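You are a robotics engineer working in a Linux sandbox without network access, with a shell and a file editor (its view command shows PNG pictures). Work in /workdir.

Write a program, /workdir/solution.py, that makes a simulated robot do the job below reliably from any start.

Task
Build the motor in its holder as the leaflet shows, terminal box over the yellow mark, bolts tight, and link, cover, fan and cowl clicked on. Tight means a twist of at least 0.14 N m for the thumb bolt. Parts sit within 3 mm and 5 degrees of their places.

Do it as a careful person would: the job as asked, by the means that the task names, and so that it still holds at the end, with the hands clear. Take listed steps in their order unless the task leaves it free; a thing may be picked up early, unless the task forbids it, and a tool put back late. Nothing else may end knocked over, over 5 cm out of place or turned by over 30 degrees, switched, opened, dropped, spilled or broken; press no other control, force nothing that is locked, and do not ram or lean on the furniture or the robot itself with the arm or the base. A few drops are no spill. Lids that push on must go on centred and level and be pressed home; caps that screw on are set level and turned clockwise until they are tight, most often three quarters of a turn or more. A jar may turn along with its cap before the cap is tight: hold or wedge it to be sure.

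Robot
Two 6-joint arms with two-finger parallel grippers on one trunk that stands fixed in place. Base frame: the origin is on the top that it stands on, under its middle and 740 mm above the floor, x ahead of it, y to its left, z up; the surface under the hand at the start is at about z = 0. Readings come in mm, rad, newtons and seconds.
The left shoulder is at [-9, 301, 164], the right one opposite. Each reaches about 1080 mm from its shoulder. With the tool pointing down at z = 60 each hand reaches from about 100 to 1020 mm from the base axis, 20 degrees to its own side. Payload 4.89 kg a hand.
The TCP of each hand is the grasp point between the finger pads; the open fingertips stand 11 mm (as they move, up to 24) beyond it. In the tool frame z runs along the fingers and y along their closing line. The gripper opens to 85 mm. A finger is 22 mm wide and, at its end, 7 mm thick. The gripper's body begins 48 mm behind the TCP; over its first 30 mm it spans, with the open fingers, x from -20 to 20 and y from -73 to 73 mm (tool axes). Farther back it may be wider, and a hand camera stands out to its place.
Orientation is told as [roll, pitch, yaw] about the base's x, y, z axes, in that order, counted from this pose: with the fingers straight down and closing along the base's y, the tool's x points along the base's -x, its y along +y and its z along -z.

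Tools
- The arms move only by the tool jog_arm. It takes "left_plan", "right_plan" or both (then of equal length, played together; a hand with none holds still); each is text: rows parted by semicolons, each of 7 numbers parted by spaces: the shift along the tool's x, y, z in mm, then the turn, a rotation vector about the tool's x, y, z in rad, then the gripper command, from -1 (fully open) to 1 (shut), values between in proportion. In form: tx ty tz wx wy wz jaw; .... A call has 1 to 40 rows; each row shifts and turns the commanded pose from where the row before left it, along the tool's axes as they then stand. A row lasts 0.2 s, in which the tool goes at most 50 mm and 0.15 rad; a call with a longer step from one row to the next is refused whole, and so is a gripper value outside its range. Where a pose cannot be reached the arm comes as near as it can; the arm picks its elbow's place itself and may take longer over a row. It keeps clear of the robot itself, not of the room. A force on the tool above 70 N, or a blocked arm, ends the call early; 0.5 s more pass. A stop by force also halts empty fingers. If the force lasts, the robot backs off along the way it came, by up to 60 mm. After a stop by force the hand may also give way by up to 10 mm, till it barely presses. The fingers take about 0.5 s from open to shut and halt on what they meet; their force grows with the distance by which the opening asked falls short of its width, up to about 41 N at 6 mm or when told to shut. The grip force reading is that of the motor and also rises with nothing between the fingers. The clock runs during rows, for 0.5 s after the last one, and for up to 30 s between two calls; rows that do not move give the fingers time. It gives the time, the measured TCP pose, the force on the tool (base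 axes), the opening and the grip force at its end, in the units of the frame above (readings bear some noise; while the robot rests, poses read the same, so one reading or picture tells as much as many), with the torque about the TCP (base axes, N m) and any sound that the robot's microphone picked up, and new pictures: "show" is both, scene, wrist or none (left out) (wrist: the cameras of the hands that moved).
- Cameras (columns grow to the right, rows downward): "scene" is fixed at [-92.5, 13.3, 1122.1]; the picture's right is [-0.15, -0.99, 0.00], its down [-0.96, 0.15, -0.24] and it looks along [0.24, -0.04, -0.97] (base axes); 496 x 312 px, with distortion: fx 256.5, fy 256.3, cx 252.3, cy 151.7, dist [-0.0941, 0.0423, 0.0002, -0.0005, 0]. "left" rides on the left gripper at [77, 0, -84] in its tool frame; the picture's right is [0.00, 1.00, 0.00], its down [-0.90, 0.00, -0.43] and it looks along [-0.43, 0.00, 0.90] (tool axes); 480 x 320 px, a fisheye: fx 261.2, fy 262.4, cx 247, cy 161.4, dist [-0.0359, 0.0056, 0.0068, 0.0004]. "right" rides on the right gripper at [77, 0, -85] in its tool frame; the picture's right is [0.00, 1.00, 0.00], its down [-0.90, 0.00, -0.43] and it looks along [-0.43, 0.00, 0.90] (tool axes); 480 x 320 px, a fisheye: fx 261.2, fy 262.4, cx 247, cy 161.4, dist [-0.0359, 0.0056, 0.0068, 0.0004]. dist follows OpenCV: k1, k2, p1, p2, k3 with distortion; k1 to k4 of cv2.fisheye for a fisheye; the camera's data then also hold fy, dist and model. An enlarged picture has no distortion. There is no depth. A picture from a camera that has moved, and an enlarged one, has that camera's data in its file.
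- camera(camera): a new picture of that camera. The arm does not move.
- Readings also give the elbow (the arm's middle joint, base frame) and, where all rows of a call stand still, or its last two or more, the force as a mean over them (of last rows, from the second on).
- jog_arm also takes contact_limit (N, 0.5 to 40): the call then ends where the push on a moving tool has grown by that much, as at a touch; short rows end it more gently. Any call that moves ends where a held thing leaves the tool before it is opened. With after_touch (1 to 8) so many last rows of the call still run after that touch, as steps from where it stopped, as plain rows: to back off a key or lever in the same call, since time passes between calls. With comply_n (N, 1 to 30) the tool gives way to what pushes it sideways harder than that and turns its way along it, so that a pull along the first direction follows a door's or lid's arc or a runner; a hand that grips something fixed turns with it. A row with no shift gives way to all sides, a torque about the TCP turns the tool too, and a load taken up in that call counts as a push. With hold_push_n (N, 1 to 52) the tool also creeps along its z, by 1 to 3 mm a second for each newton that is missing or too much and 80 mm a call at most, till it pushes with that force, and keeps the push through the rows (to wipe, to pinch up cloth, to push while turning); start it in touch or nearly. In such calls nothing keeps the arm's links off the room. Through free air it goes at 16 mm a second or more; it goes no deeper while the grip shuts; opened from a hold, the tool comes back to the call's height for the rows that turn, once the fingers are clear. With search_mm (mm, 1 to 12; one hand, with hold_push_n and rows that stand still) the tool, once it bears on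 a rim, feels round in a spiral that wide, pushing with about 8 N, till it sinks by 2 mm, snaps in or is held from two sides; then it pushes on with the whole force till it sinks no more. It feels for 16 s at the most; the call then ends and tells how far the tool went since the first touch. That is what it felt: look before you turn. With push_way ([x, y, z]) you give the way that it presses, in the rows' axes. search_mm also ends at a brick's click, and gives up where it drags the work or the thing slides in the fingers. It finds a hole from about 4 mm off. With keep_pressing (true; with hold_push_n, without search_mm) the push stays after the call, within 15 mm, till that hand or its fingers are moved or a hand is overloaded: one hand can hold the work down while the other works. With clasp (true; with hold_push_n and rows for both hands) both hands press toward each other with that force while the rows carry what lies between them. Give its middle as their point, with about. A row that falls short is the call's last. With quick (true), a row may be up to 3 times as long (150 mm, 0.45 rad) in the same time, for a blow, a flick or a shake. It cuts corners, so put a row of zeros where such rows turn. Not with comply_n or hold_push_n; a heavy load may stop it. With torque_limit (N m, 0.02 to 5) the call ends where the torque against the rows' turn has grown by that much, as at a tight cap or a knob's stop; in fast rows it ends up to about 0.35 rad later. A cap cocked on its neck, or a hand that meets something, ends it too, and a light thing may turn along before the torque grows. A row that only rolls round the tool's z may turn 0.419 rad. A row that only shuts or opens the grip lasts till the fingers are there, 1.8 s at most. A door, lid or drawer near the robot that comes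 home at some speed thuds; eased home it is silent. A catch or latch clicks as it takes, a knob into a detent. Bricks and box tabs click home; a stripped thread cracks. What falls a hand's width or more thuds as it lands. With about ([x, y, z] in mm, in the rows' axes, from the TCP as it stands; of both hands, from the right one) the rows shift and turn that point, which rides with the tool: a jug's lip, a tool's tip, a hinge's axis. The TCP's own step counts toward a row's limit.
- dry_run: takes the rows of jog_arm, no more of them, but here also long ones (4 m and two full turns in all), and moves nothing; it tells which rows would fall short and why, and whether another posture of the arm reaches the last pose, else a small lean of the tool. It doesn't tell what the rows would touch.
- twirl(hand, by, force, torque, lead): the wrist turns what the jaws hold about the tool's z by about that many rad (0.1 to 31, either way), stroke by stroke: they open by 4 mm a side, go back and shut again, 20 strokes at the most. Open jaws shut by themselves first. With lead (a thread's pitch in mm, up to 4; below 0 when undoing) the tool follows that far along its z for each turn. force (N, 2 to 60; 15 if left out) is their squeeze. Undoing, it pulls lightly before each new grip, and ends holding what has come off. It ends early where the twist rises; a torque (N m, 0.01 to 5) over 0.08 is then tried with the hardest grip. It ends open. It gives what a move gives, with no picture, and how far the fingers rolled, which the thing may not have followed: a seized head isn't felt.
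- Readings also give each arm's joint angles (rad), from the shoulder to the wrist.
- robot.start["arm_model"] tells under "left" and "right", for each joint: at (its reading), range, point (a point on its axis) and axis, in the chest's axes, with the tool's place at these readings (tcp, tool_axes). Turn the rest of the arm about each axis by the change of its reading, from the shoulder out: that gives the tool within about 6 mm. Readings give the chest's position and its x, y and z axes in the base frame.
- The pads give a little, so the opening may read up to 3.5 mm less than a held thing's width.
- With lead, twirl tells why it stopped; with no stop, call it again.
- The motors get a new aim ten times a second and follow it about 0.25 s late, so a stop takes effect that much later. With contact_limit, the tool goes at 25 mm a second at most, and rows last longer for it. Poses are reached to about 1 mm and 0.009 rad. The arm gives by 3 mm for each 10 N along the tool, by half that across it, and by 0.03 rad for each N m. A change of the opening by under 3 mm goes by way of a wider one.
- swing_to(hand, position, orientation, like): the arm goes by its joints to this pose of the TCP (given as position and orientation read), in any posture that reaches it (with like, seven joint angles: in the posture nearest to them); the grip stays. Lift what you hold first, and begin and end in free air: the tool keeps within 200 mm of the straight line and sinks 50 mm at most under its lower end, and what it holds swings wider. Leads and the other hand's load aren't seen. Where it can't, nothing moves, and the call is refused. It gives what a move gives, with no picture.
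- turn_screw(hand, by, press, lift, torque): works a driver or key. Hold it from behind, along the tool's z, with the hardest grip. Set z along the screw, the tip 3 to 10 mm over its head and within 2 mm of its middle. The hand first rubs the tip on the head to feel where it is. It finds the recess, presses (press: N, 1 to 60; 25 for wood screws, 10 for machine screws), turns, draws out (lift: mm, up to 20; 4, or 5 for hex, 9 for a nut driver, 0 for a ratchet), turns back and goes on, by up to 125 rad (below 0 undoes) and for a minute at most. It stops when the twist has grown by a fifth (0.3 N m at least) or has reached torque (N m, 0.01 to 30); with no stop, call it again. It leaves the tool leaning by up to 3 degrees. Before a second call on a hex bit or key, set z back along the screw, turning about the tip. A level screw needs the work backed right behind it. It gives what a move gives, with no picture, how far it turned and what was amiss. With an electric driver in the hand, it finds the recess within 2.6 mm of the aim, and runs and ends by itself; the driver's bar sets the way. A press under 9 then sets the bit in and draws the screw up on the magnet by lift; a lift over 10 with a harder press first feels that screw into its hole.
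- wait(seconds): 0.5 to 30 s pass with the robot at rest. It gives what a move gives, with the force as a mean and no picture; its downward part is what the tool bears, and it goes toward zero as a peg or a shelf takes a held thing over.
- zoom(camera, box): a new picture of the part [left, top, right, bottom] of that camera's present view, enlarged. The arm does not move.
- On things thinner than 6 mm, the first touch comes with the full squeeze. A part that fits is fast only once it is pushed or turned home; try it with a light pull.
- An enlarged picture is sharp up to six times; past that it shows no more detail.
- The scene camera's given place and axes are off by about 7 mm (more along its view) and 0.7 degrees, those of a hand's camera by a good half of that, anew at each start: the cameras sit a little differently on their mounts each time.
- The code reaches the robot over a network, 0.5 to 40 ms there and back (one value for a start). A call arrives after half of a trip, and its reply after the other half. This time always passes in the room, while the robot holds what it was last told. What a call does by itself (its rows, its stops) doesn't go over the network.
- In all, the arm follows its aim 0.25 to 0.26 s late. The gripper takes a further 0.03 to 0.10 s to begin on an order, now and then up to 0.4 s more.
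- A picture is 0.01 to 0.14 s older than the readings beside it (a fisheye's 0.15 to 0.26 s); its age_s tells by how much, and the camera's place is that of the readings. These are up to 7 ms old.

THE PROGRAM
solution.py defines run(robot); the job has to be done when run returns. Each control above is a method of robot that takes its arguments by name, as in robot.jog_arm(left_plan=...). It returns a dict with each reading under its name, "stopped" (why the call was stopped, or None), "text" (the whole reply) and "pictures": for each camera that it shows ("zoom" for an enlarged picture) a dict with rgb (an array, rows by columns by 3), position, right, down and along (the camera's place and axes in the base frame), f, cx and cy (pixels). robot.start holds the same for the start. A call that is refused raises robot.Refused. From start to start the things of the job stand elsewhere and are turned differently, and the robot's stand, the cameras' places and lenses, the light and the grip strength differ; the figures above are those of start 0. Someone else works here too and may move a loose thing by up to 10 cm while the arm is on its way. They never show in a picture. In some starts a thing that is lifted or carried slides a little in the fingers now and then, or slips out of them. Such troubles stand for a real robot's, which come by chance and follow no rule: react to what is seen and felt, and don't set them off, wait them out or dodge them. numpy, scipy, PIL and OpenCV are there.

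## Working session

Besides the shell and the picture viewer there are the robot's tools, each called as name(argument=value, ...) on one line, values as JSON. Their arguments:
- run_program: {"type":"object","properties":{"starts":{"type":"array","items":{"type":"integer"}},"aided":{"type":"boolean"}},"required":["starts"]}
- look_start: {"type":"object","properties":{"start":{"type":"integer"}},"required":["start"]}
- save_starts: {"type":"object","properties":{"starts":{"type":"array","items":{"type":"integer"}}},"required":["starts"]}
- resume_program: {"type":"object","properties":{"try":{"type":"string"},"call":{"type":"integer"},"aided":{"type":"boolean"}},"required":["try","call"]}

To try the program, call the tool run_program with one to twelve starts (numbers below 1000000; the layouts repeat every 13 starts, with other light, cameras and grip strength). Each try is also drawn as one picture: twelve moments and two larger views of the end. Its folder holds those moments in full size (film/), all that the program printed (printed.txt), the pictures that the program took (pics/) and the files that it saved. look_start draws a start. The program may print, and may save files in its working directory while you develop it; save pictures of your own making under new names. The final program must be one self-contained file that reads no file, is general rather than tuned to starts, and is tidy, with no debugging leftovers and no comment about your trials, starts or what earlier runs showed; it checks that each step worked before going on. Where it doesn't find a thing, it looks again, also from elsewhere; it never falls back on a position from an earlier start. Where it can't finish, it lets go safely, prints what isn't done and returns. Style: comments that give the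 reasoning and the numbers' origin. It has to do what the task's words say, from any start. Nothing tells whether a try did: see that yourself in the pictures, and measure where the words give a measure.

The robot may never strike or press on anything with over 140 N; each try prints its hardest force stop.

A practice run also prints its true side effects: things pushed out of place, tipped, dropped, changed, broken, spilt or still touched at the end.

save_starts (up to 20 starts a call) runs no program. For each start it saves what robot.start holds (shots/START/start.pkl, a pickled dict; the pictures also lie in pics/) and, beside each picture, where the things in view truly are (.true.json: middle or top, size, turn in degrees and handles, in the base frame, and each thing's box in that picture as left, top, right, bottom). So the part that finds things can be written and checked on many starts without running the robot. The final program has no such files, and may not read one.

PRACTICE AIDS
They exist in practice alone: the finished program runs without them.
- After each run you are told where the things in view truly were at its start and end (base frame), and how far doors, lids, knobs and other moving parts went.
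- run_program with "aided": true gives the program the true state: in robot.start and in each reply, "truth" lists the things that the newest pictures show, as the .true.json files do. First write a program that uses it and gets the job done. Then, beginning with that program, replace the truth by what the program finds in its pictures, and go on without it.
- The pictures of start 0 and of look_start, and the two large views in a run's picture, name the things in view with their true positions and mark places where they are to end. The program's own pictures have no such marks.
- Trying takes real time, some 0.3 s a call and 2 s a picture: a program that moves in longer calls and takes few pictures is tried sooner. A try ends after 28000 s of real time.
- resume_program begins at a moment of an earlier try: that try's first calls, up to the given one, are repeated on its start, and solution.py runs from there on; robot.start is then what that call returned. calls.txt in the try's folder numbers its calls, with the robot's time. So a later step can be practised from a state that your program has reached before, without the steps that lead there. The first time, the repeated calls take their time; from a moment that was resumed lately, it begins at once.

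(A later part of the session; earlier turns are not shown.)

```bash
cd /workdir && cat src/d_parts.py
```

```text
# ---------------------------------------------------------------------------
# The kit. Sizes are measured in enlarged pictures. Each part's frame has its origin under its
# middle, z up, x along the ears and the terminal box (or the yellow mark) toward -y.
# ---------------------------------------------------------------------------

BOLT_X, SOCKET_Y = 40.0, -41.2


def eared_edges(z, hole):
    """The outline of a 56 mm disc with its two drilled ears."""
    edges = [arc(28, z, 0, 0, 20, 160, 20), arc(28, z, 0, 0, 200, 340, 20)]
    for s in (-1, 1):
        edges += [arc(8, z, s * BOLT_X, 0, -90 * s, 180 - 90 * s, 10), arc(hole, z, s * BOLT_X, count=12)]
        edges += [line((s * 28, y, z), (s * BOLT_X, y, z), 5) for y in (-8, 8)]
    return edges


def eared_solids(disc, ears, top):
    """That disc and its ears, each from its own height up to a common top."""
    return [drum(0, 0, 28, disc, top), box(0, 0, 2 * BOLT_X, 16, ears, top),
            drum(-BOLT_X, 0, 8, ears, top), drum(BOLT_X, 0, 8, ears, top)]


def turned(paints, edges, *steps, beneath=()):
    """A round part from its edges and its steps (radius, z0, z1)."""
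    solids = [drum(0, 0, *step) for step in steps]
    return Shape(0, paints, edges, solids, solids, beneath)


def prism_edges(ends, z0, z1):
    return ([line((*ends[k - 1], z), (*ends[k], z), 10) for k in range(len(ends)) for z in (z0, z1)]
            + [line((*end, z0), (*end, z1), 6) for end in ends])


def block_edges(length, width, z0, z1):
    return prism_edges(SQUARE * [length, width], z0, z1)


def rack(length, width, height):
    return Shape(180, {}, block_edges(length, width, 0, height), [box(0, 0, length, width, 0, height)])


PINS = [drum(i * 40.1, j * 12.6, 4, 7, 54) for i in (-1, 1) for j in (-1, 1)]
HOLDER = Shape(360, {'yellow': rectangle(0, -49.1, 54, 12, 7.5, 4)},
               [rectangle(0, -49.1, 60.3, 18.25, 7.5, 16), rectangle(0, -4.15, 139.8, 108.6, 7.2),
                arc(30.1, 37.4), arc(19.3, 36.4)],
               [drum(0, 0, 30.1, 0, 36.4), box(0, -4.15, 139.8, 108.6, 0, 7.2)] + PINS, PINS)
BLOCK = rack(150, 50, 34)       # the rotor and the bolts stand in this
PLATE = rack(150, 60, 5)        # the bearings and the sleeve lie on this
# The leaflet, y running up the sheet from its lower edge: its border, the lines between the lower
# panels, and the dark last panel. The solid takes in its stand and a margin.
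LEAFLET = Shape(360, {'grey': line((-200, 4, 0), (200, 4, 0))},
                [line((-270, y, 0), (270, y, 0), 30) for y in (0, 89, 176)]
                + [line((x, -15, 0), (x, 190, 0), 10) for x in (-210, -122, -41, 41, 122, 210)]
                + [rectangle(161, 40, 74, 56, 0, 6)], [box(0, 162, 436, 340, -12, 0)])
DRIVE_SHIELD = Shape(180, {'blue': arc(25.7, 14, count=16)},
                     eared_edges(13.1, 3.05) + [arc(23.3, 16.3), arc(21.0, 16.3), arc(17.5, 18),
                                                arc(14.25, 18), arc(5.73, 12.4, count=24)],
                     eared_solids(4.9, 4.9, 12.4) + [drum(0, 0, 18, 0, 4.9)],
                     beneath=eared_edges(4.9, 3.1) + [arc(18, 0), arc(5.65, 0, count=24)])
BEARING = turned({'red': arc(9.1, 8, count=16)},
                 [arc(13, 7.4), arc(11.1, 8), arc(7.2, 8), arc(5.35, 7.4, count=24)], (13, 0, 7.4))
STATOR = Shape(360, {'yellow': np.r_[arc(26.2, 40, count=12), line((-4, -48.8, 25), (4, -48.8, 25), 4)]},
               eared_edges(40, 3.6) + [arc(24.5, 40), rectangle(0, SOCKET_Y, 25, 19, 25),
                                       rectangle(0, -48.8, 10.1, 2.75, 25, 4)],
               eared_solids(0, 0, 40) + [box(0, SOCKET_Y, 25, 19, 10, 25), box(0, SOCKET_Y, 30, 24, 10, 18)],
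               beneath=eared_edges(0, 3.6) + [arc(24.5, 0), rectangle(0, SOCKET_Y, 30, 24, 10, 16)])
LINK = Shape(360, {'red': np.vstack([line((x, -5, 15), (x, 2, 15), 4) for x in (-8, 8)]),
                   'yellow': line((-4, -6.5, 19), (4, -6.5, 19), 4), 'black': line((-6, 0, 2), (6, 0, 2), 4)},
             block_edges(21.7, 15.9, 6, 19.7) + [rectangle(0, -6, 10.1, 3.8, 20.1)]
             + [line((x, -8.1, 6), (x, -8.1, 20)) for x in (-5.05, 5.05)]
             + prism_edges([(-7.3, -5), (7.3, -5), (9.5, 5), (-9.5, 5)], 0.7, 6.3),
             [box(0, 0, 21.7, 15.9, 6, 19.7), box(0, 0, 14.6, 10, 0.7, 6)])
# The seam under the cover's top tells which way up it lies.
COVER = Shape(180, {'black': rectangle(0, 0, 20, 12, 17, 4)},
              block_edges(29.9, 24, 0, 24.5) + [rectangle(0, 0, 29.9, 24, 22.4, 10)],
              [box(0, 0, 29.9, 24, 0, 24.5)], beneath=[rectangle(0, 0, 26, 20, 0, 10)])
# Little but the step near its top tells the rotor's ends apart, so that edge counts eight times.
ROTOR = turned({'grey': arc(11, 58, count=16)},
               [arc(3, 108, count=20), arc(4, 107, count=16), arc(5, 92.6, count=32) * [1, 1, 1, 8, 8, 8],
                arc(15.9, 63), arc(15.9, 45), arc(7, 42, count=32), arc(4.96, 1, count=16), arc(4, 0, count=20)],
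               (3.95, 92.6, 107), (4.96, 63, 92.6), (15.9, 45, 63), (4.96, 1, 42))
SLEEVE = turned({'yellow': arc(6.7, 8, count=16)}, [arc(8, 10), arc(5.9, 10), arc(8, 0, count=24)], (8, 0, 10),
                beneath=[arc(5.9, 0)])
REAR_SHIELD = Shape(180, {'grey': arc(14, 20, count=16)},
                    eared_edges(19.9, 3.4) + [arc(25.1, 25), arc(22.3, 25.8), arc(5.7, 20.2, count=24)],
                    eared_solids(4.3, 10.7, 19.9) + [drum(0, 0, 23.2, 0, 4.3), drum(0, 0, 25, 20, 25)],
                    beneath=eared_edges(10.7, 3.5)[2:] + [arc(28, 4.3), arc(23.2, 0), arc(20.75, 0),
                                                          arc(17.5, 7.1), arc(14.35, 7.1)])
BOLT = turned({'black': arc(5, 72, count=12)}, [arc(9.6, 77), arc(9.75, 65.1), arc(6, 61, count=24)],
              (9.85, 65.1, 77), (2.9, 0, 61))
FAN = Shape(0, {'grey': arc(6, 18, count=12)}, [arc(7.5, 18), arc(4.25, 18, count=32), arc(21.5, 2)],
            [drum(0, 0, 7.5, 0, 18), drum(0, 0, 21.5, 0, 2)], [drum(0, 0, 7.5, 10, 18)],
            beneath=[arc(21.5, 0), arc(4.25, 0, count=24)])
COWL = turned({'blue': np.r_[arc(24.8, 22, count=12), arc(4, 22, count=4)]},
              [arc(27.95, 25), arc(9, 25, count=24), arc(21.65, 25), arc(27.95, 0)], (27.95, 0, 25),
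              beneath=[arc(26, 0), arc(9, 23, count=24)])


# How a part may be held. widths: what the fingers hold at each turn of the hand on the part
# (degrees); tips: the height on the part to which the fingertips come.
Hold = collections.namedtuple('Hold', 'widths tips')
# One such grip. tool: the tool's pose in the part's frame.
Grip = collections.namedtuple('Grip', 'tool width turn cost')


class Part:
    """One step of the leaflet.

    floor: the height at which the part is laid out; seat: its place in the holder's frame;
    host: the part that guides it; entry: how far above the seat the fit begins;
    top, under: how it can be held from above and, when it lies overturned, from beneath;
    drop: how far it slides on by itself, since the fingers cannot follow it to its seat;
    click: it has to click home; topples: pitch and roll (degrees) at which it may lie after a fall."""

    def __init__(self, name, shape, floor, seat, host, entry, top, topples, under=None, drop=0, click=False):
        self.name, self.shape, self.floor = name, shape, floor
        self.seat, self.host, self.entry = pose(*seat), host, entry
        self.top, self.topples, self.under, self.drop, self.click = top, topples, under, drop, click
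        self.stands = shape.height < 50     # the rotor and the bolts stand only in a hole
        self.place = None           # where it was last seen
        self.leads = []             # if that is in doubt: where to look for it
        self.dead_ends = []         # points where it was looked for in vain
        self.tried = []             # (arm, turn) of the grips tried on it
        self.goes = 0
        self.play = None            # once fitted: the move from its ideal seat to where it sits

    def rests(self, disturbed):
        """The poses in which it may be resting with its middle over the origin."""
        return [pose(z=self.floor)] + [self.shape.resting(pose(pitch=pitch * DEG, roll=roll * DEG))
                                       for pitch, roll in self.topples if disturbed]

    def misled(self, T):
        return sum(norm(apply(T, self.shape.middle) - point) < 30 for point in self.dead_ends)

    def overturned(self):
        return self.under is not None and tilt_of(self.place) > 125 * DEG

    def proper_grips(self, leans=(0, 12, -12, 24, -24, 45, -45)):
        """The grips that fix the part's pose in the hand. The hand leans about the fingers' closing
        line, which lowers one corner of the 22 mm wide tips. To make up for that it grips higher,
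        except on a part with a long guide, which can be let go earlier."""
        widths, height = self.under if self.overturned() else self.top
        for lean, (turn, width) in itertools.product(leans, widths.items()):
            tips = pose(0, 0, height, turn * DEG, lean * DEG)
            if not self.overturned():
                tips = raised(tips, 11 * abs(np.sin(lean * DEG)) * (self.entry < 40)) @ DOWN
            yield Grip(tips @ pose(z=-tip_reach(width)), width, turn, 5 * abs(lean))

    def rough_grips(self):
        """Any grips that will shift the part from where it lies; best upright, deep and in its middle."""
        grips, middle = [], apply(self.place, self.shape.middle)
        for frame, width in self.shape.waists(self.place):
            for lean, depth in itertools.product((0, 20, -20, 40, -40), (7, 3.5)):
                if frame[2, 3] > depth + 11 * abs(np.sin(lean * DEG)):
                    tool = raised(frame, -depth) @ pose(pitch=lean * DEG) @ DOWN @ pose(z=-tip_reach(width))
                    cost = 2 * abs(lean) + 2 * norm(frame[:2, 3] - middle[:2]) + 10 * (7 - depth)
                    grips.append(Grip(inv(self.place) @ tool, width, round(yaw_of(frame) / DEG, -1), cost))
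        return sorted(grips, key=lambda grip: grip.cost)

    def balls(self):
        """The part as small balls in its own frame."""
        return np.c_[self.shape.corners, np.ones(len(self.shape.corners))]


def leaflet_steps():
    def all_round(width, tips):
        return Hold(dict.fromkeys(range(0, 360, 30), width), tips)

    def square(width, length, tips):
        return Hold({0: width, 90: length, 180: width, 270: length}, tips)

    def between_ears(tips, turns=(0, 30, 150, 180, 210, 330)):
        return Hold(dict.fromkeys(turns, 56), tips)

    aslant = 45, 135, 225, 315      # leaves room for a second hand, gripping across the first
    flat, side, back = [(0, 0)], [(90, 0)], [(180, 0)]
    sides = [(90, 0), (0, 90), (-90, 0), (0, -90)]
    drive = Part('drive shield', DRIVE_SHIELD, 0, (0, 0, 34), None, 22, between_ears(4.5), back,
                 between_ears(12, aslant))
    stator = Part('stator', STATOR, 0, (0, 0, 48), drive, 7, between_ears(27.5), back, between_ears(9, aslant))
    rotor = Part('rotor', ROTOR, 4, (0, 0, 14), stator, 48, all_round(10, 75), side)
    rear = Part('rear shield', REAR_SHIELD, 0, (0, 0, 85), stator, 38, between_ears(9), back,
                between_ears(15, aslant))
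    return [drive,
            Part('first bearing', BEARING, 13, (0, 0, 48), drive, 5, all_round(26, 0.5), flat, drop=3.5),
            stator,
            Part('link', LINK, 0, (0, SOCKET_Y, 67), stator, 6, square(16, 22, 9), sides + back,
                 square(16, 22, 12.5), click=True),
            Part('cover', COVER, 0, (0, SOCKET_Y, 66), stator, 21, square(24, 30, 6), sides[:2] + back,
                 square(24, 30, 15), click=True),
            rotor,
            # The sleeve's plinth is as wide as the sleeve: a lower grip would lift the rack with it.
            Part('sleeve', SLEEVE, 13, (0, 0, 78), rotor, 45, all_round(16, 2), flat + side, drop=4),
            Part('second bearing', BEARING, 13, (0, 0, 88), rotor, 35, all_round(26, -2), flat, drop=2),
            rear,
            *(Part(name, BOLT, 4, (x, 0, 47), rear, 59, all_round(20, 64), [(84, 0)] + back, all_round(6, 45))
              for name, x in (('first bolt', -BOLT_X), ('second bolt', BOLT_X))),
            Part('fan', FAN, 0, (0, 0, 106), rear, 17, all_round(15, 10.5), back + [(150, 0)],
                 all_round(43, 8), click=True),
            Part('cowl', COWL, 0, (0, 0, 104.5), rear, 22, all_round(56, 6), side + back,
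                 all_round(56, 16), click=True)]
```

```bash
cd /workdir && cat src/c_vision.py
```

```text
# ---------------------------------------------------------------------------
# Pictures, and fitting the edges of a known shape to them
# ---------------------------------------------------------------------------

# The hand camera in the tool frame as its data give it; the true mount is calibrated.
MOUNT = np.array([[0, -0.90278, -0.43010, 77.0], [1, 0, 0, 0],
                  [0, -0.43010, 0.90278, -84.6], [0, 0, 0, 1]])


def tone(colours):
    """The root of the colours, so that edges in dark and in bright places count alike."""
    return 16 * np.sqrt(colours + 4)


def edge_tensor(image):
    gy, gx = np.gradient(tone(image), axis=(0, 1))
    return np.dstack([(gx * gx).sum(2), 2 * (gx * gy).sum(2), (gy * gy).sum(2)])


def edginess(tensor, nx, ny):
    """Near 1 where an edge is well over the grain and within some 15 degrees of this normal."""
    across = tensor @ np.float32([nx * nx, nx * ny, ny * ny])
    return across / (across + 12 * (tensor[..., 0] + tensor[..., 2] - across) + 9)


def likeness(colours, paint):
    """How well colours fit a paint, from 0 to 1. Ratios stand up to the cameras' exposure."""
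    r, g, b = np.moveaxis(colours, -1, 0) + 4
    tint = np.maximum(r, b) / np.minimum(r, b)
    measure, none, full = {'red': (r / g, 1.15, 1.4), 'blue': (b / r, 1.2, 1.6),
                           'yellow': (np.minimum(r, g) / b, 1.25, 1.5),
                           'grey': (tint, 1.7, 1.45), 'black': (g * tint, 130, 90)}[paint]
    return np.clip((measure - none) / (full - none), 0, 1)


class View:
    """An enlarged picture of a hand camera. The tool's place comes from the readings, its axes
    from the camera's data, which tell them ten times finer."""

    def __init__(self, picture, position, mount, opening):
        self.picture, self.mount, self.opening = picture, mount, opening
        self.image = cv2.GaussianBlur(np.asarray(picture['rgb'], np.float32), (0, 0), 0.8)
        axes = np.eye(4)
        axes[:3, :3] = np.transpose([picture[k] for k in ('right', 'down', 'along')])
        self.tool = nudge(np.r_[position, as_vector(axes @ inv(MOUNT))[3:]])
        self.tensor = edge_tensor(cv2.GaussianBlur(self.image, (0, 0), 1.0))
        self.brightness = np.median(self.image)
        self.earlier = None     # the first view from the same place, if it is kept

    @property
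    def camera(self):
        return self.tool @ self.mount

    def pixels(self, points):
        """Where points, given in the camera's frame, lie in the picture."""
        p = self.picture
        return points[..., :2] / np.maximum(points[..., 2:], 1.0) * p['f'] + [p['cx'], p['cy']]

    def project(self, points):
        return self.pixels(apply(inv(self.camera), points))

    def inside(self, uv, margin=2):
        rows, columns = self.image.shape[:2]
        return np.all((uv > margin) & (uv < [columns - 1 - margin, rows - 1 - margin]), axis=-1)

    def colours(self, uv):
        """Bilinear samples of the picture."""
        rows, columns = self.image.shape[:2]
        uv = np.clip(uv, 0, [columns - 1.001, rows - 1.001])
        i, j = uv[..., 1].astype(int), uv[..., 0].astype(int)
        a, b = (uv[..., 1] - i)[..., None], (uv[..., 0] - j)[..., None]
        im = self.image
        return ((1 - a) * ((1 - b) * im[i, j] + b * im[i, j + 1])
                + a * ((1 - b) * im[i + 1, j] + b * im[i + 1, j + 1]))

    def unhidden(self, points):
        """Which points, given in the base frame, the hand itself does not hide."""
        half, tip = self.opening / 2, tip_reach(self.opening)
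        hand = [box(0, 0, 42, 80, -90, -46)]
        for s in (-1, 1):
            hand += [box(0, s * (half + 3.5), 24, 9, tip - 40, tip + 1),
                     box(0, s * (half + 9), 20, 14, tip - 45, tip - 14),
                     box(0, s * (half + 17), 38, 36, tip - 80, tip - 37)]
        return ~hidden(hand, apply(inv(self.tool), points), self.mount[:3, 3])


SQUARE = np.array([(-1, -1), (1, -1), (1, 1), (-1, 1)]) / 2


def box(x, y, length, width, z0, z1):
    return 'box', np.array([x - length / 2, y - width / 2, z0]), np.array([x + length / 2, y + width / 2, z1])


def drum(x, y, radius, z0, z1):
    return ('drum',) + box(x, y, 2 * radius, 2 * radius, z0, z1)[1:]


def corners(kind, low, high):
    """Points round the two ends of a solid."""
    ring = arc(1, 0, count=16)[:, :2] if kind == 'drum' else list(itertools.product((-1, 0, 1), repeat=2))
    return np.array([(low + high) / 2 + (high - low) / 2 * [x, y, z] for x, y in ring for z in (-1, 1)])


def hidden(solids, points, eye):
    """Which points have one of the solids between them and the eye. Drums count as open at the
    top for what sits inside them."""
    ray = unit(eye - points) + 1e-9
    covered = np.zeros(len(points), bool)
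    for kind, low, high in solids:
        low, high = low + 0.15, high - 0.15      # a solid does not hide its own edges
        t0, t1 = (low - points) / ray, (high - points) / ray
        enter, leave = np.minimum(t0, t1).max(1), np.maximum(t0, t1).min(1)
        if kind == 'drum':
            offset, level = (points - (low + high) / 2)[:, :2], (ray[:, :2] ** 2).sum(1)
            middle = -(offset * ray[:, :2]).sum(1) / level
            chord = middle ** 2 - ((offset ** 2).sum(1) - ((high - low)[0] / 2) ** 2) / level
            half = np.sqrt(np.maximum(chord, 0))
            enter, leave = np.maximum(enter, middle - half), np.minimum(leave, middle + half)
            leave[(enter < 0) & (leave == t1[:, 2])] = 0
        covered |= leave > np.maximum(enter, 0)
    return covered


def arc(radius, z, x=0.0, y=0.0, start=0.0, end=360.0, count=48):
    """Edge samples along a level circle: each is a point and the stretch of edge it stands for."""
    step = (end - start) * DEG / count
    a = start * DEG + step * (np.arange(count) + 0.5)
    c, s = radius * np.cos(a), radius * np.sin(a)
    return np.c_[x + c, y + s, z + 0 * a, -s * step, c * step, 0 * a]


def line(a, b, count=8):
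    a, b = np.array(a, float), np.array(b, float)
    return np.c_[a + np.linspace(0.12, 0.88, count)[:, None] * (b - a), np.tile((b - a) / count, (count, 1))]


def rectangle(x, y, length, width, z, count=8):
    ends = SQUARE * [length, width] + [x, y]
    return np.vstack([line((*ends[k - 1], z), (*ends[k], z), count) for k in range(4)])


class Shape:
    """What a thing looks like: its sharp edges, those that show only from beneath, the solids that
    it fills, the drums whose flanks show, and for each paint, the main one first, some spots of it.
    It repeats after period degrees (0: it is round)."""

    def __init__(self, period, paints, edges, solids, flanks=(), beneath=()):
        self.period, self.paints = period, {paint: spots[:, :3] for paint, spots in paints.items()}
        self.edges, self.solids, self.flanks = np.vstack([*beneath, *edges]), list(solids), list(flanks)
        self.beneath = slice(sum(map(len, beneath)))
        self.corners = np.vstack([corners(*solid) for solid in solids])
        self.surface = np.linspace(self.corners[::2], self.corners[1::2], 16).reshape(-1, 3)
        self.radius, self.height = norm(self.corners[:, :2]).max(), self.edges[:, 2].max()
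        self.middle, self.extent = np.array([0, 0, self.height / 2]), norm(self.corners).max()

    def top(self, T):
        return apply(T, np.r_[self.corners, self.edges[:, :3]])[:, 2].max()

    def bottom(self, T):
        return -self.top(DOWN @ T)

    def resting(self, R):
        """The thing turned by R, on the table with its middle over the origin."""
        return pose(*-apply(R, self.middle)[:2], -self.bottom(R)) @ R

    def turnings(self, T, step):
        """T turned about the vertical through the middle, to each yaw that looks different."""
        pivot = pose(*apply(T, self.middle))
        period = 360 if tilt_of(T) > 20 * DEG else self.period
        return [pivot @ pose(yaw=yaw * DEG) @ inv(pivot) @ T
                for yaw in range(-period // 2, period // 2 or 1, step)]

    def tiltings(self, T, angle):
        """T tilted about the middle by so many degrees, in each of twelve directions."""
        pivots = [pose(*apply(T, self.middle), yaw * DEG) for yaw in range(0, 360, 30)]
        return [pivot @ pose(pitch=angle * DEG) @ inv(pivot) @ T for pivot in pivots]

    def lookalikes(self, T):
        """T, and the quarter and half turns from it that leave the thing's outline much the same."""
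        size = np.r_[np.ptp(self.corners[:, :2], axis=0), self.height]
        turns = Rotation.create_group('O') if self.period else Rotation.create_group('C2', 'X')
        return [T @ pose(*self.middle) @ nudge(np.r_[0, 0, 0, turn.as_rotvec()]) @ pose(*-self.middle)
                for turn in turns if np.abs(np.abs(turn.apply(size)) - size).max() < 6.5]

    def room(self, T, balls):
        """The least distance between the balls and the thing at T."""
        points, least = apply(inv(T), balls[:, :3]), np.inf
        for kind, low, high in self.solids:
            outside = np.maximum(low - points, points - high)
            if kind == 'drum':
                outside[:, 0] = norm((points - (low + high) / 2)[:, :2]) - (high - low)[0] / 2
                outside[:, 1] = 0
            least = min(least, (norm(np.maximum(outside, 0)) - balls[:, 3]).min())
        return least

    def waists(self, T):
        """Where fingers can close on the thing as it lies at T, as (frame, width): the frame is level,
        its y runs across and its origin is at the widest place. That has to be well within the 22 mm
        pads, and no narrower at a slight turn, or the thing would swivel as they close."""
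        points = apply(T, self.surface)
        ahead = T[:2, 2] if abs(T[2, 2]) < 0.94 else T[:2, 0]
        middle = pose(*apply(T, self.middle), np.arctan2(ahead[1], ahead[0]))

        def strip(frame, half):
            local = apply(inv(frame), points)
            return local[np.abs(local[:, 0]) < half]

        for yaw, x in itertools.product(range(0, 360, 30), range(-49, 50, 7)):
            frame = middle @ pose(yaw=yaw * DEG) @ pose(x)
            if len(strip(frame, 5)):
                _, y, z = strip(frame, 7).T
                width, aside = np.ptp(y), (y.max() + y.min()) / 2
                left, wider, right = (np.ptp(strip(frame @ pose(yaw=turn), 15)[:, 1]) for turn in (-0.15, 0, 0.15))
                if width < 70 and wider < width + 1 and min(left, right) > width - 0.5:
                    yield frame @ pose(0, aside, z[np.abs(y - aside) > width / 2 - 0.2].max()), width

    def painted(self, views, T):
        """How well the pictures show the thing's paints at T, from 0 to 1."""
        return np.mean([likeness(view.colours(view.project(apply(T, spots))), paint).mean()
                        for view in views for paint, spots in self.paints.items()])

    def hides(self, T, points, view):
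        return hidden(self.solids, apply(inv(T), points), apply(inv(T), view.camera[:3, 3]))

    def samples(self, eye):
        found = [self.edges]
        for _, low, high in self.flanks:
            middle, radius = (low + high)[:2] / 2, (high[0] - low[0]) / 2
            to_eye = eye[:2] - middle
            spread = np.arccos(min(radius / (norm(to_eye) + 1e-9), 1.0))
            for a in np.arctan2(to_eye[1], to_eye[0]) + np.array([-spread, spread]):
                at = middle + radius * np.array([np.cos(a), np.sin(a)])
                found.append(line((*at, low[2]), (*at, high[2]), max(10, int(high[2] - low[2]) // 3)))
        return np.vstack(found)

    def facing(self, samples, eye):
        """Which samples the thing itself does not hide."""
        shows = ~hidden(self.solids, samples[:, :3], eye)
        shows[self.beneath] = unit(eye - samples[self.beneath, :3])[:, 2] < -0.15
        return shows

    def showing(self, view, T, others):
        """The share of the edges on its near side that are in the picture and not hidden."""
        eye = apply(inv(T), view.camera[:3, 3])
        return self.drawn(view, T, others)[2].sum() / max(self.facing(self.samples(eye), eye).sum(), 1)

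    def evidence(self, view, T, others):
        """The length (mm) of the edges that the picture confirms, less what chance would give."""
        uv, normal, shows = self.drawn(view, T, others)
        eye = apply(inv(T), view.camera[:3, 3])
        s = self.samples(eye)[shows]
        offset, weight = nearest_edges(view, uv[shows], normal[shows], 2.5)
        return norm(np.cross(s[:, 3:], unit(eye - s[:, :3]))) @ (weight * np.exp(-(offset / 1.8) ** 2) - 0.35)

    def drawn(self, view, T, others=None):
        """Pixels and normals of the edge samples with the thing at T, and which of them show
        (worked out only if the other things, pairs of shape and pose, are given)."""
        to_camera = inv(view.camera) @ T
        eye = inv(to_camera)[:3, 3]
        s = self.samples(eye)
        uv = view.pixels(apply(to_camera, s[:, :3]))
        if others is None:
            return uv, None, None
        tangent = unit(view.pixels(apply(to_camera, s[:, :3] + 0.1 * s[:, 3:])) - uv)
        points = apply(T, s[:, :3])
        shows = view.inside(uv) & self.facing(s, eye) & view.unhidden(points)
        for shape, at in others:
            shows &= ~shape.hides(at, points, view)
        return uv, tangent[:, ::-1] * [1, -1], shows


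def edge_profiles(view, uv, normal, reach):
    """Edge strength along each normal, every half pixel."""
    steps = np.arange(-np.ceil(reach) - 1.5, np.ceil(reach) + 1.75, 0.5)
    grid = uv[:, None] + steps[:, None] * normal[:, None]
    along = normal[:, None, ::-1] * [1, -1]
    profile = tone(sum(view.colours(grid + k * along) for k in (-1.5, 0, 1.5)) / 3)
    return steps[1:-1], norm(profile[:, 2:] - profile[:, :-2])


def nearest_edges(view, uv, normal, reach):
    """For each sample the offset (pixels) of the likeliest edge within reach, and its weight."""
    steps, g = edge_profiles(view, uv, normal, reach)
    before, at, after, steps = g[:, :-2], g[:, 1:-1], g[:, 2:], steps[1:-1]
    weight = at ** 2 / (at ** 2 + 4.0 ** 2)      # the grain of a plain surface gives about 1
    merit = ((at >= before) & (at > after)) * np.sqrt(at) * weight * np.exp(-(steps / reach) ** 2)
    best = np.arange(len(uv)), merit.argmax(1)
    curve = np.minimum(before[best] - 2 * at[best] + after[best], -1e-6)
    offset = steps[best[1]] + np.clip(0.25 * (before[best] - after[best]) / curve, -0.5, 0.5)
    return offset, weight[best] * (merit[best] > 0)


def fit_edges(views, draw, spread, reaches, start=None):
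    """Gauss-Newton on parameters x, with a prior of this spread about zero, so that the edges
    of draw(x, view, full) meet those of the pictures. Gives x and the share of edges met."""
    spread = np.array(spread, float)
    x = np.zeros(len(spread)) if start is None else np.array(start, float)
    for reach in reaches:
        matches = []
        for view in views:
            uv, normal, shows = draw(x, view, True)
            offset, weight = nearest_edges(view, uv[shows], normal[shows], reach)
            slopes = [((draw(x + step, view, False)[0] - uv) * normal).sum(1)[shows] / 1e-3
                      for step in np.diag(spread) * 1e-3]
            matches.append(np.c_[offset, weight, np.transpose(slopes)])
        matches = np.vstack(matches)
        offset, weight, J = matches[:, 0], matches[:, 1], matches[:, 2:]
        change = np.zeros(len(x))
        for scale in (reach, reach / 2, reach / 4, reach / 4):
            # The samples of an edge err together, so all of them count as four measurements.
            w = 4 / max(len(weight), 20) * weight / (1 + ((offset - J @ change) / scale) ** 2) ** 2
            change = np.linalg.solve((J.T * w) @ J + np.eye(len(x)), (J.T * w) @ offset - x / spread)
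        x = x + change * spread
    met = weight * (np.abs(offset - J @ change) < 1.2)
    return x, met.sum() / max(len(met), 20 * len(views))


def likely_shifts(view, uv, normal, reach):
    """Slide the drawn edges over the picture by up to reach pixels: the best (score, shift)s."""
    r = int(reach)
    tensor = np.pad(view.tensor, ((r, r), (r, r), (0, 0)))
    total = np.zeros((2 * r + 1, 2 * r + 1), np.float32)
    for (j, i), (nx, ny) in zip(np.round(uv).astype(int), normal):
        total += edginess(tensor[i:i + 2 * r + 1, j:j + 2 * r + 1], nx, ny)
    rows, columns = np.nonzero(total == cv2.dilate(total, np.ones((7, 7))))
    best = np.argsort(-total[rows, columns])[:2]
    return [(total[i, j] / max(len(uv), 20), np.array([j - r, i - r]))
            for i, j in zip(rows[best], columns[best])]


def locate(views, shape, guesses, reach, spread, others=()):
    """The pose that fits the pictures best, within reach (mm) of one of the guesses, and the share
    of its edges met. spread: how far x, y, z and the turns about them may change, in base axes."""
    spread = np.maximum(spread, 1e-5)

    def varied(T, x):
        pivot = pose(*apply(T, shape.middle))
        return pivot @ nudge(x) @ inv(pivot) @ T

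    starts = []
    for T in guesses:
        at, slopes, shifts = apply(T, shape.edges[:, :3].mean(0)), [], []
        for view in views:
            uv, normal, shows = shape.drawn(view, T, others)
            slopes.append((view.project(at + np.eye(3)) - view.project(at)).T)
            pixels = min(reach * norm(slopes[-1]).max() + 2, 100)
            shifts.append(likely_shifts(view, uv[shows], normal[shows], pixels))
        to_move = spread[:3, None] * np.linalg.pinv(np.vstack(slopes) * spread[:3], 0.01)
        for choice in itertools.product(*shifts):
            shift = np.concatenate([shift for _, shift in choice])
            left_over = norm(np.vstack(slopes) @ to_move @ shift - shift)
            starts.append((sum(score for score, _ in choice) - left_over / 100, pose(*to_move @ shift) @ T))
    fits = []
    for _, T in sorted(starts, key=lambda s: -s[0])[:4]:
        def draw(x, v, full):
            return shape.drawn(v, varied(T, x), others if full else None)
        x, share = fit_edges(views, draw, spread, (8, 6, 4, 3, 2.5))
        fits.append((varied(T, x), share))
    return max(fits, key=lambda fit: fit[1] + 0.3 * shape.painted(views, fit[0]))


def candidates(view, middle, radius, shape, rest, cell=1.25):
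    """The likeliest (score, pose)s of a shape that rests like this within radius of middle.
    The picture is redrawn as plans of the table at several heights. In such a plan a level edge
    has its true shape wherever it lies, so the shape can be slid over the whole of it."""
    steps = np.arange(-radius, radius, cell)
    grid = np.dstack(np.meshgrid(middle[0] + steps, middle[1] + steps))
    n, border = len(steps), 100

    @functools.cache
    def plan(z):
        uv = view.project(np.dstack([grid, np.full((n, n), z)]))
        image = cv2.remap(view.image, np.float32(uv), None, cv2.INTER_LINEAR)
        seen = np.float32(view.inside(uv, 3))
        return image, edge_tensor(image) * seen[..., None], seen

    @functools.cache
    def layer(z, what):
        """The evidence at a height for a paint, or for an edge with its normal at this angle."""
        image, tensor, seen = plan(z)
        if isinstance(what, str):
            return np.pad(likeness(image, what) * seen, border)
        edges = edginess(tensor, np.cos(what * DEG), np.sin(what * DEG))
        return np.pad(edges - 0.7 * cv2.blur(edges, (15, 15)), border)      # clutter counts for less

    def mean(points, whats):
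        cells = np.round(points[:, :2] / cell).astype(int) + border
        return sum(layer(3 * round(z / 3), what)[i:i + n, j:j + n]
                   for (j, i), z, what in zip(cells, points[:, 2], whats)) / len(points)

    eye = apply(inv(rest), [0, 0, 1e4])
    samples = shape.samples(eye)
    level = samples[shape.facing(samples, eye) & (np.abs(unit(samples[:, 3:]) @ rest[2, :3]) < 0.55)]
    paint, spots = next(iter(shape.paints.items()))
    poses, scores = shape.turnings(rest, 10), []
    for T in poses:
        tangents = level[:, 3:] @ T[:2, :3].T
        normals = np.degrees(np.arctan2(tangents[:, 0], -tangents[:, 1]))
        edges = mean(apply(T, level[:, :3]), np.round(normals / 15) % 12 * 15)
        scores.append(edges * (mean(apply(T, spots), itertools.repeat(paint)) + 0.1))
    best, which = np.max(scores, axis=0), np.argmax(scores, axis=0)
    peaks = np.argwhere((best == cv2.dilate(best, np.ones((21, 21)))) & (best > 0.05))
    peaks = sorted(map(tuple, peaks), key=lambda peak: -best[peak])[:8]
    return [(best[peak], pose(*grid[peak]) @ poses[which[peak]]) for peak in peaks]
```

```bash
cd /workdir && cat src/e_bench.py
```

```text
# ---------------------------------------------------------------------------
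# The bench: where things are, and how the hands get about among them
# ---------------------------------------------------------------------------

STEP_BACK = pose(-40, 0, -30)       # a second stand for the camera: it turns what is seen by 14 degrees


class Bench:
    """The arms stand too close together to work at once: one works, the other is parked."""

    def __init__(self, robot):
        self.robot = robot
        readings = dict(robot.start)
        self.arms = [Arm(robot, side, readings) for side in ('right', 'left')]
        self.arm = None
        self.parts = leaflet_steps()
        self.holder, self.leaflet, self.racks = None, None, {}
        self.station_xs = itertools.cycle((190, 190, 230, 190, 170))
        self.first_views, self.laid_out = {}, []        # what the first survey saw, to compare with
        self.disturbed = set()      # shapes that have fallen or been moved, and so may lie anyhow

    def things(self, without=None):
        fixtures = [(HOLDER, self.holder), (LEAFLET, self.leaflet), *self.racks.items()]
        parts = [(p.shape, p.place) for p in self.parts if p is not without]
        return [(shape, T) for shape, T in fixtures + parts if T is not None]

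    def other(self, arm):
        return self.arms[arm is self.arms[0]]

    def around(self, arm):
        """The rest of the robot while this arm works."""
        other = self.other(arm)
        return np.vstack([MAST, other.balls(other.parking_way()[-1])])

    def room(self, balls, without=None, most=20.0):
        """The distance between the balls and the nearest thing, as far as it matters."""
        return min([shape.room(at, balls) for shape, at in self.things(without)
                    if (norm(balls[:, :3] - at[:3, 3]) - balls[:, 3]).min() < shape.extent + most] + [most])

    # Getting about

    def take(self, arm):
        """Make this the working arm."""
        if arm is self.arm:
            return
        other = self.other(arm)
        if self.arm:
            self.travel(self.station(other, 0))
        else:
            for each in self.arms:      # the hands start over the leaflet, which is 265 mm high
                each.move(at_height(each.aim, 420))
        other.move(*other.parking_way())
        parked, self.arm = self.arm is not None, arm
        arm.move(*(arm.parking_way()[::-1] if parked else []), self.station(arm, 0))

    def station(self, arm, number, x=190):
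        """Poses to look over the table from. The arm's own shoulder hides the table at its foot,
        so it looks at the middle (0) and at the other arm's side (1)."""
        return pose(x, arm.sign * (130 - 340 * number), 420, -arm.sign * 90 * DEG) @ DOWN

    def route(self, goal, load=None):
        """Up, across and down to the goal, no higher than need be, and by way of the open middle
        of the table if the robot is in the way. load: a part and its pose in the tool frame."""
        arm, around = self.arm, self.around(self.arm)
        hand, part = hand_balls(arm.opening if load is None else arm.width()), None
        if load:
            part, held = load
            hand = np.vstack([hand, moved_balls(held, part.balls())])
        ends = arm.aim, goal
        vias = sorted(itertools.product((170, 240, 310), (-200, -100, 0, 100, 200)),
                      key=lambda via: sum(norm(T[:2, 3] - via) for T in ends))
        for slack, via in itertools.product((0, 15), [None] + vias):
            for z in range(100, 320, 20):
                way = [at_height(T, max(z, T[2, 3])) for T in ends]
                needed = min([20] + [arm.clearance(T, hand, around) - 2 for T in way]) - slack
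                if via:
                    way[1:1] = [pose(*(via - T[:2, 3])) @ T for T in way]
                poses = way[:1] + arm.path(way[1:], 15, 0.2, way[0])
                if needed < -40 or any(arm.clearance(T, hand, around) < needed for T in poses[::2]):
                    break
                if all(self.room(arm.outer_balls(T, hand), part) > 11 for T in poses):
                    return way + [goal]
        raise Trouble('the %s arm has no free way' % arm.side)

    def can_travel(self, goal, *onward):
        try:
            return self.arm.can_go(self.route(goal) + list(onward))
        except Trouble:
            return False

    def travel(self, goal, load=None):
        self.arm.move(*self.route(goal, load), step=30 if load else 45)

    # Looking

    def look(self, at, radius):
        """An enlarged picture of what lies within radius of a point."""
        arm, camera = self.arm, self.robot.start['pictures'][self.arm.side]
        ray = apply(inv(arm.measured() @ arm.mount), at)
        off_axis = np.arctan2(norm(ray[:2]), ray[2])        # in a fisheye, pixels go by the angle
        middle = [camera['cx'], camera['cy']] + camera['f'] * off_axis * unit(ray[:2])
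        half = max(36, camera['f'] * np.arctan(radius / norm(ray)))     # smaller boxes get no sharper
        middle = np.clip(middle, half, np.shape(camera['rgb'])[1::-1] - np.array(half))
        reply = self.robot.zoom(camera=arm.side, box=[int(c) for c in np.r_[middle - half, middle + half]])
        return View(reply['pictures']['zoom'], arm.read('position'), arm.mount, arm.width())

    def stands(self, arm, at):
        """Tool poses that look down on a point, in the order of the last joint's angle. Where
        something is in the way, the hand stands to one side or higher."""
        hand, around, found = hand_balls(85), self.around(arm), []

        def free(T):
            return (all(arm.clearance(raised(T, dz), hand, around) > 18 for dz in (0, 60, 120))
                    and self.room(arm.outer_balls(T, hand)) > 15)

        for yaw in range(0, 360, 30):
            over = pose(*at[:2], max(at[2] + 105, 130), yaw * DEG) @ DOWN
            options = (over @ pose(0, aside, -up) for up in range(0, 101, 25) for aside in (0, -55, 55))
            found += itertools.islice((T for T in options if free(T) and free(T @ STEP_BACK)), 1)
        return sorted(found, key=lambda T: arm.coordinates(T)[3])[:10]

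    def look_round(self, at, radius):
        """Four pictures of a place, from different sides and by turns from near and far."""
        stands, views = self.stands(self.arm, at), []
        self.arm.opening = 85
        for i in range(4) if stands else ():
            T = stands[round(i * (len(stands) - 1) / 3)] @ (STEP_BACK if i % 2 else pose())
            if self.can_travel(T):
                self.travel(T)
                views.append(self.look(at, radius))
        if len(views) < 2:
            raise Trouble('the %s arm has no room to look' % self.arm.side)
        return views

    def overview(self, x):
        """Four (picture, middle of what it shows) that cover the table between them."""
        shots = []
        for number in (0, 1):
            self.travel(self.station(self.arm, number, x))
            middles = [[middle_x, self.arm.aim[1, 3] - 60 * self.arm.sign, 0] for middle_x in (70, 310)]
            shots += [(self.look(middle, 200), middle) for middle in middles]
        for i, (view, _) in enumerate(shots):
            view.earlier = self.first_views.setdefault((self.arm, x, i), view)
        return shots

    def survey(self):
        """Look over the whole table with each arm in turn, now and then from somewhat different
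        places, and find all that is not yet fitted."""
        x, first, shots = next(self.station_xs), self.arm or self.arms[0], []
        for arm in first, self.other(first):
            self.take(arm)
            shots += self.overview(x)
            if self.holder is None:     # it scores over 0.6, anything else about 0.3
                holders = [c for view, middle in shots[-4:] for c in candidates(view, middle, 230, HOLDER, pose())]
                self.holder = max(holders + [(0.4, None)], key=lambda c: c[0])[1]
            if self.holder is not None and arm.mount is MOUNT:
                self.calibrate()
                for view, _ in shots[-4:]:
                    view.mount = arm.mount
        if first.mount is MOUNT:
            raise Trouble('the holder was not in view')
        if self.leaflet is None:
            self.find_leaflet([view for view, _ in shots])
        loose = [p for p in self.parts if p.play is None]
        self.assign(loose, {shape: self.sightings(part, shots, 230, shape in self.disturbed)
                            for shape, part in {p.shape: p for p in loose}.items()})
        self.laid_out = self.laid_out or [(p.shape, p.place) for p in loose if p.place is not None]

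    def find_leaflet(self, views):
        """The leaflet leans back behind the holder and faces it. Half of its edges are met where it
        really stands; the hands have to keep off it, and its drawings must not pass for parts."""
        views = [view for view in views if view.inside(view.project(apply(self.holder, [0, 210, 0])), 40)][:4]
        guesses = [self.holder @ pose(x, y, 4, yaw * DEG, roll=55 * DEG)
                   for x in range(-150, 151, 50) for y in range(130, 281, 50) for yaw in range(-24, 25, 3)]
        if views:
            T, share = locate(views, LEAFLET, guesses, 28, [15, 15, 0, 0, 0, 0.03])
            self.leaflet = T if share > 0.3 else None

    def sightings(self, part, shots, radius, disturbed):
        """The (score, pose)s at which the part may be in these pictures, the best first. Neither the
        leaflet nor the mast may pass for it. One that fell is likelier where the table has changed."""
        found = []
        for (view, middle), rest in itertools.product(shots, part.rests(disturbed)):
            for score, T in candidates(view, middle, radius, part.shape, rest):
                at = apply(T, part.shape.middle)
                if self.leaflet is not None and LEAFLET.hides(self.leaflet, [at], view)[0]:
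                    continue
                if gap(ball_chain(at, view.camera[:3, 3], 0, 40), MAST) > 0:
                    found.append((score * (1 + 1.5 * disturbed * self.novelty(part.shape, T, view)), T))
        return sorted(found, key=lambda match: -match[0])

    def novelty(self, shape, T, view):
        """The share of the thing at T that lies where the first picture from the same station was
        different, and not because another part has come or gone there."""
        if view.earlier is None:
            return 0.0
        points = apply(T, np.vstack([*shape.paints.values(), np.outer(np.linspace(0.3, 1.7, 8), shape.middle)]))
        pixels = [(v, v.project(points)) for v in (view, view.earlier)]
        now, then = (tone(v.colours(uv) * 128 / v.brightness) for v, uv in pixels)
        changed = (norm(now - then) > 12) & view.earlier.inside(pixels[1][1])       # bare table stays within 6
        for other, at in self.laid_out + [(p.shape, p.place) for p in self.parts if p.play is not None]:
            changed &= ~other.hides(at, points, view)
        return changed.mean()

    def unclaimed(self, part, T):
        """True if no other thing is known to be where the part's axis would be at T, but a rack
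        that it may stand in."""
        axis = moved_balls(T, ball_chain(0.5 * part.shape.middle, 1.5 * part.shape.middle, 0.5, 4))
        return all(shape in self.racks and tilt_of(T) < 20 * DEG or shape.room(at, axis) > 0
                   for shape, at in self.things(part))

    def assign(self, loose, found):
        """Each part takes its best match that is not claimed. Those that may lie anyhow choose
        last, and so do the plainest shapes. A match counts half for each time it has misled."""
        order = [STATOR, DRIVE_SHIELD, BEARING, SLEEVE, LINK, BOLT, COWL, REAR_SHIELD, FAN, COVER, ROTOR]
        for part in loose:
            part.place = None
        for part in sorted(loose, key=lambda p: (p.shape in self.disturbed, order.index(p.shape))):
            matches = sorted(found[part.shape], key=lambda match: -match[0] / 2 ** part.misled(match[1]))
            if part.shape is ROTOR and BLOCK in self.racks and not part.dead_ends:      # grey on grey, it hardly shows
                matches = [(0.6, pose(*self.racks[BLOCK][:2, 3], part.floor))] + matches
            lift = 8 * (part.shape in self.disturbed)       # it may lie on the holder's base or the plate
            matches = [(score, T) for score, T in matches if score > 0.1 and self.unclaimed(part, raised(T, lift))]
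            part.leads = []
            for _, T in matches:
                if len(part.leads) < 3 and all(norm(apply(T - L, part.shape.middle)) > 50 for L in part.leads):
                    part.leads.append(T)
            if matches:
                score, part.place = matches[0]
                if score > 0.25 and part.shape not in self.disturbed:
                    part.leads = []
            self.infer_racks()

    def infer_racks(self):
        """Each rack lies under the two parts that stand at its ends."""
        for shape, ends, span in (BLOCK, (BOLT, BOLT), 112), (PLATE, (BEARING, SLEEVE), 104):
            for a, b in itertools.product(*([T[:2, 3] for s, T in self.things() if s is end] for end in ends)):
                if abs(norm(b - a) - span) < 15:
                    self.racks.setdefault(shape, pose(*(a + b) / 2, 0, np.arctan2(*(b - a)[::-1])))

    def calibrate(self):
        """The camera sits up to 5 mm off its given place, and the fits forgive about 1 mm. Seen
        from several sides the holder must stand in one place: that gives mount and holder."""
        seen = []
        for view in self.look_round(apply(self.holder, [0, -4, 25]), 90):
            guesses = [self.holder @ pose(yaw=yaw * DEG, z=z) for yaw in range(-8, 9, 2) for z in (-3, 3)]
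            T, share = locate([view], HOLDER, guesses, 18, [20, 20, 20, 0.1, 0.1, 0.2])
            if share > 0.4:
                seen.append((view, *HOLDER.drawn(view, T, ())))
        if len(seen) < 3:
            raise Trouble('the holder was not made out from close by')

        def misfit(x):
            errors = [x[:6] / [3, 3, 3, 0.007, 0.007, 0.007]]       # the mounts' stated scatter
            for view, uv, normal, shows in seen:
                view.mount = MOUNT @ nudge(x[:6])
                drawn = HOLDER.drawn(view, self.holder @ pose(x[6], x[7], 0, x[8]))[0]
                errors.append(((drawn - uv) * normal).sum(1)[shows] / 3)
            return np.concatenate(errors)

        x = least_squares(misfit, np.zeros(9), x_scale='jac').x
        self.arm.mount, self.holder = MOUNT @ nudge(x[:6]), self.holder @ pose(x[6], x[7], 0, x[8])
```

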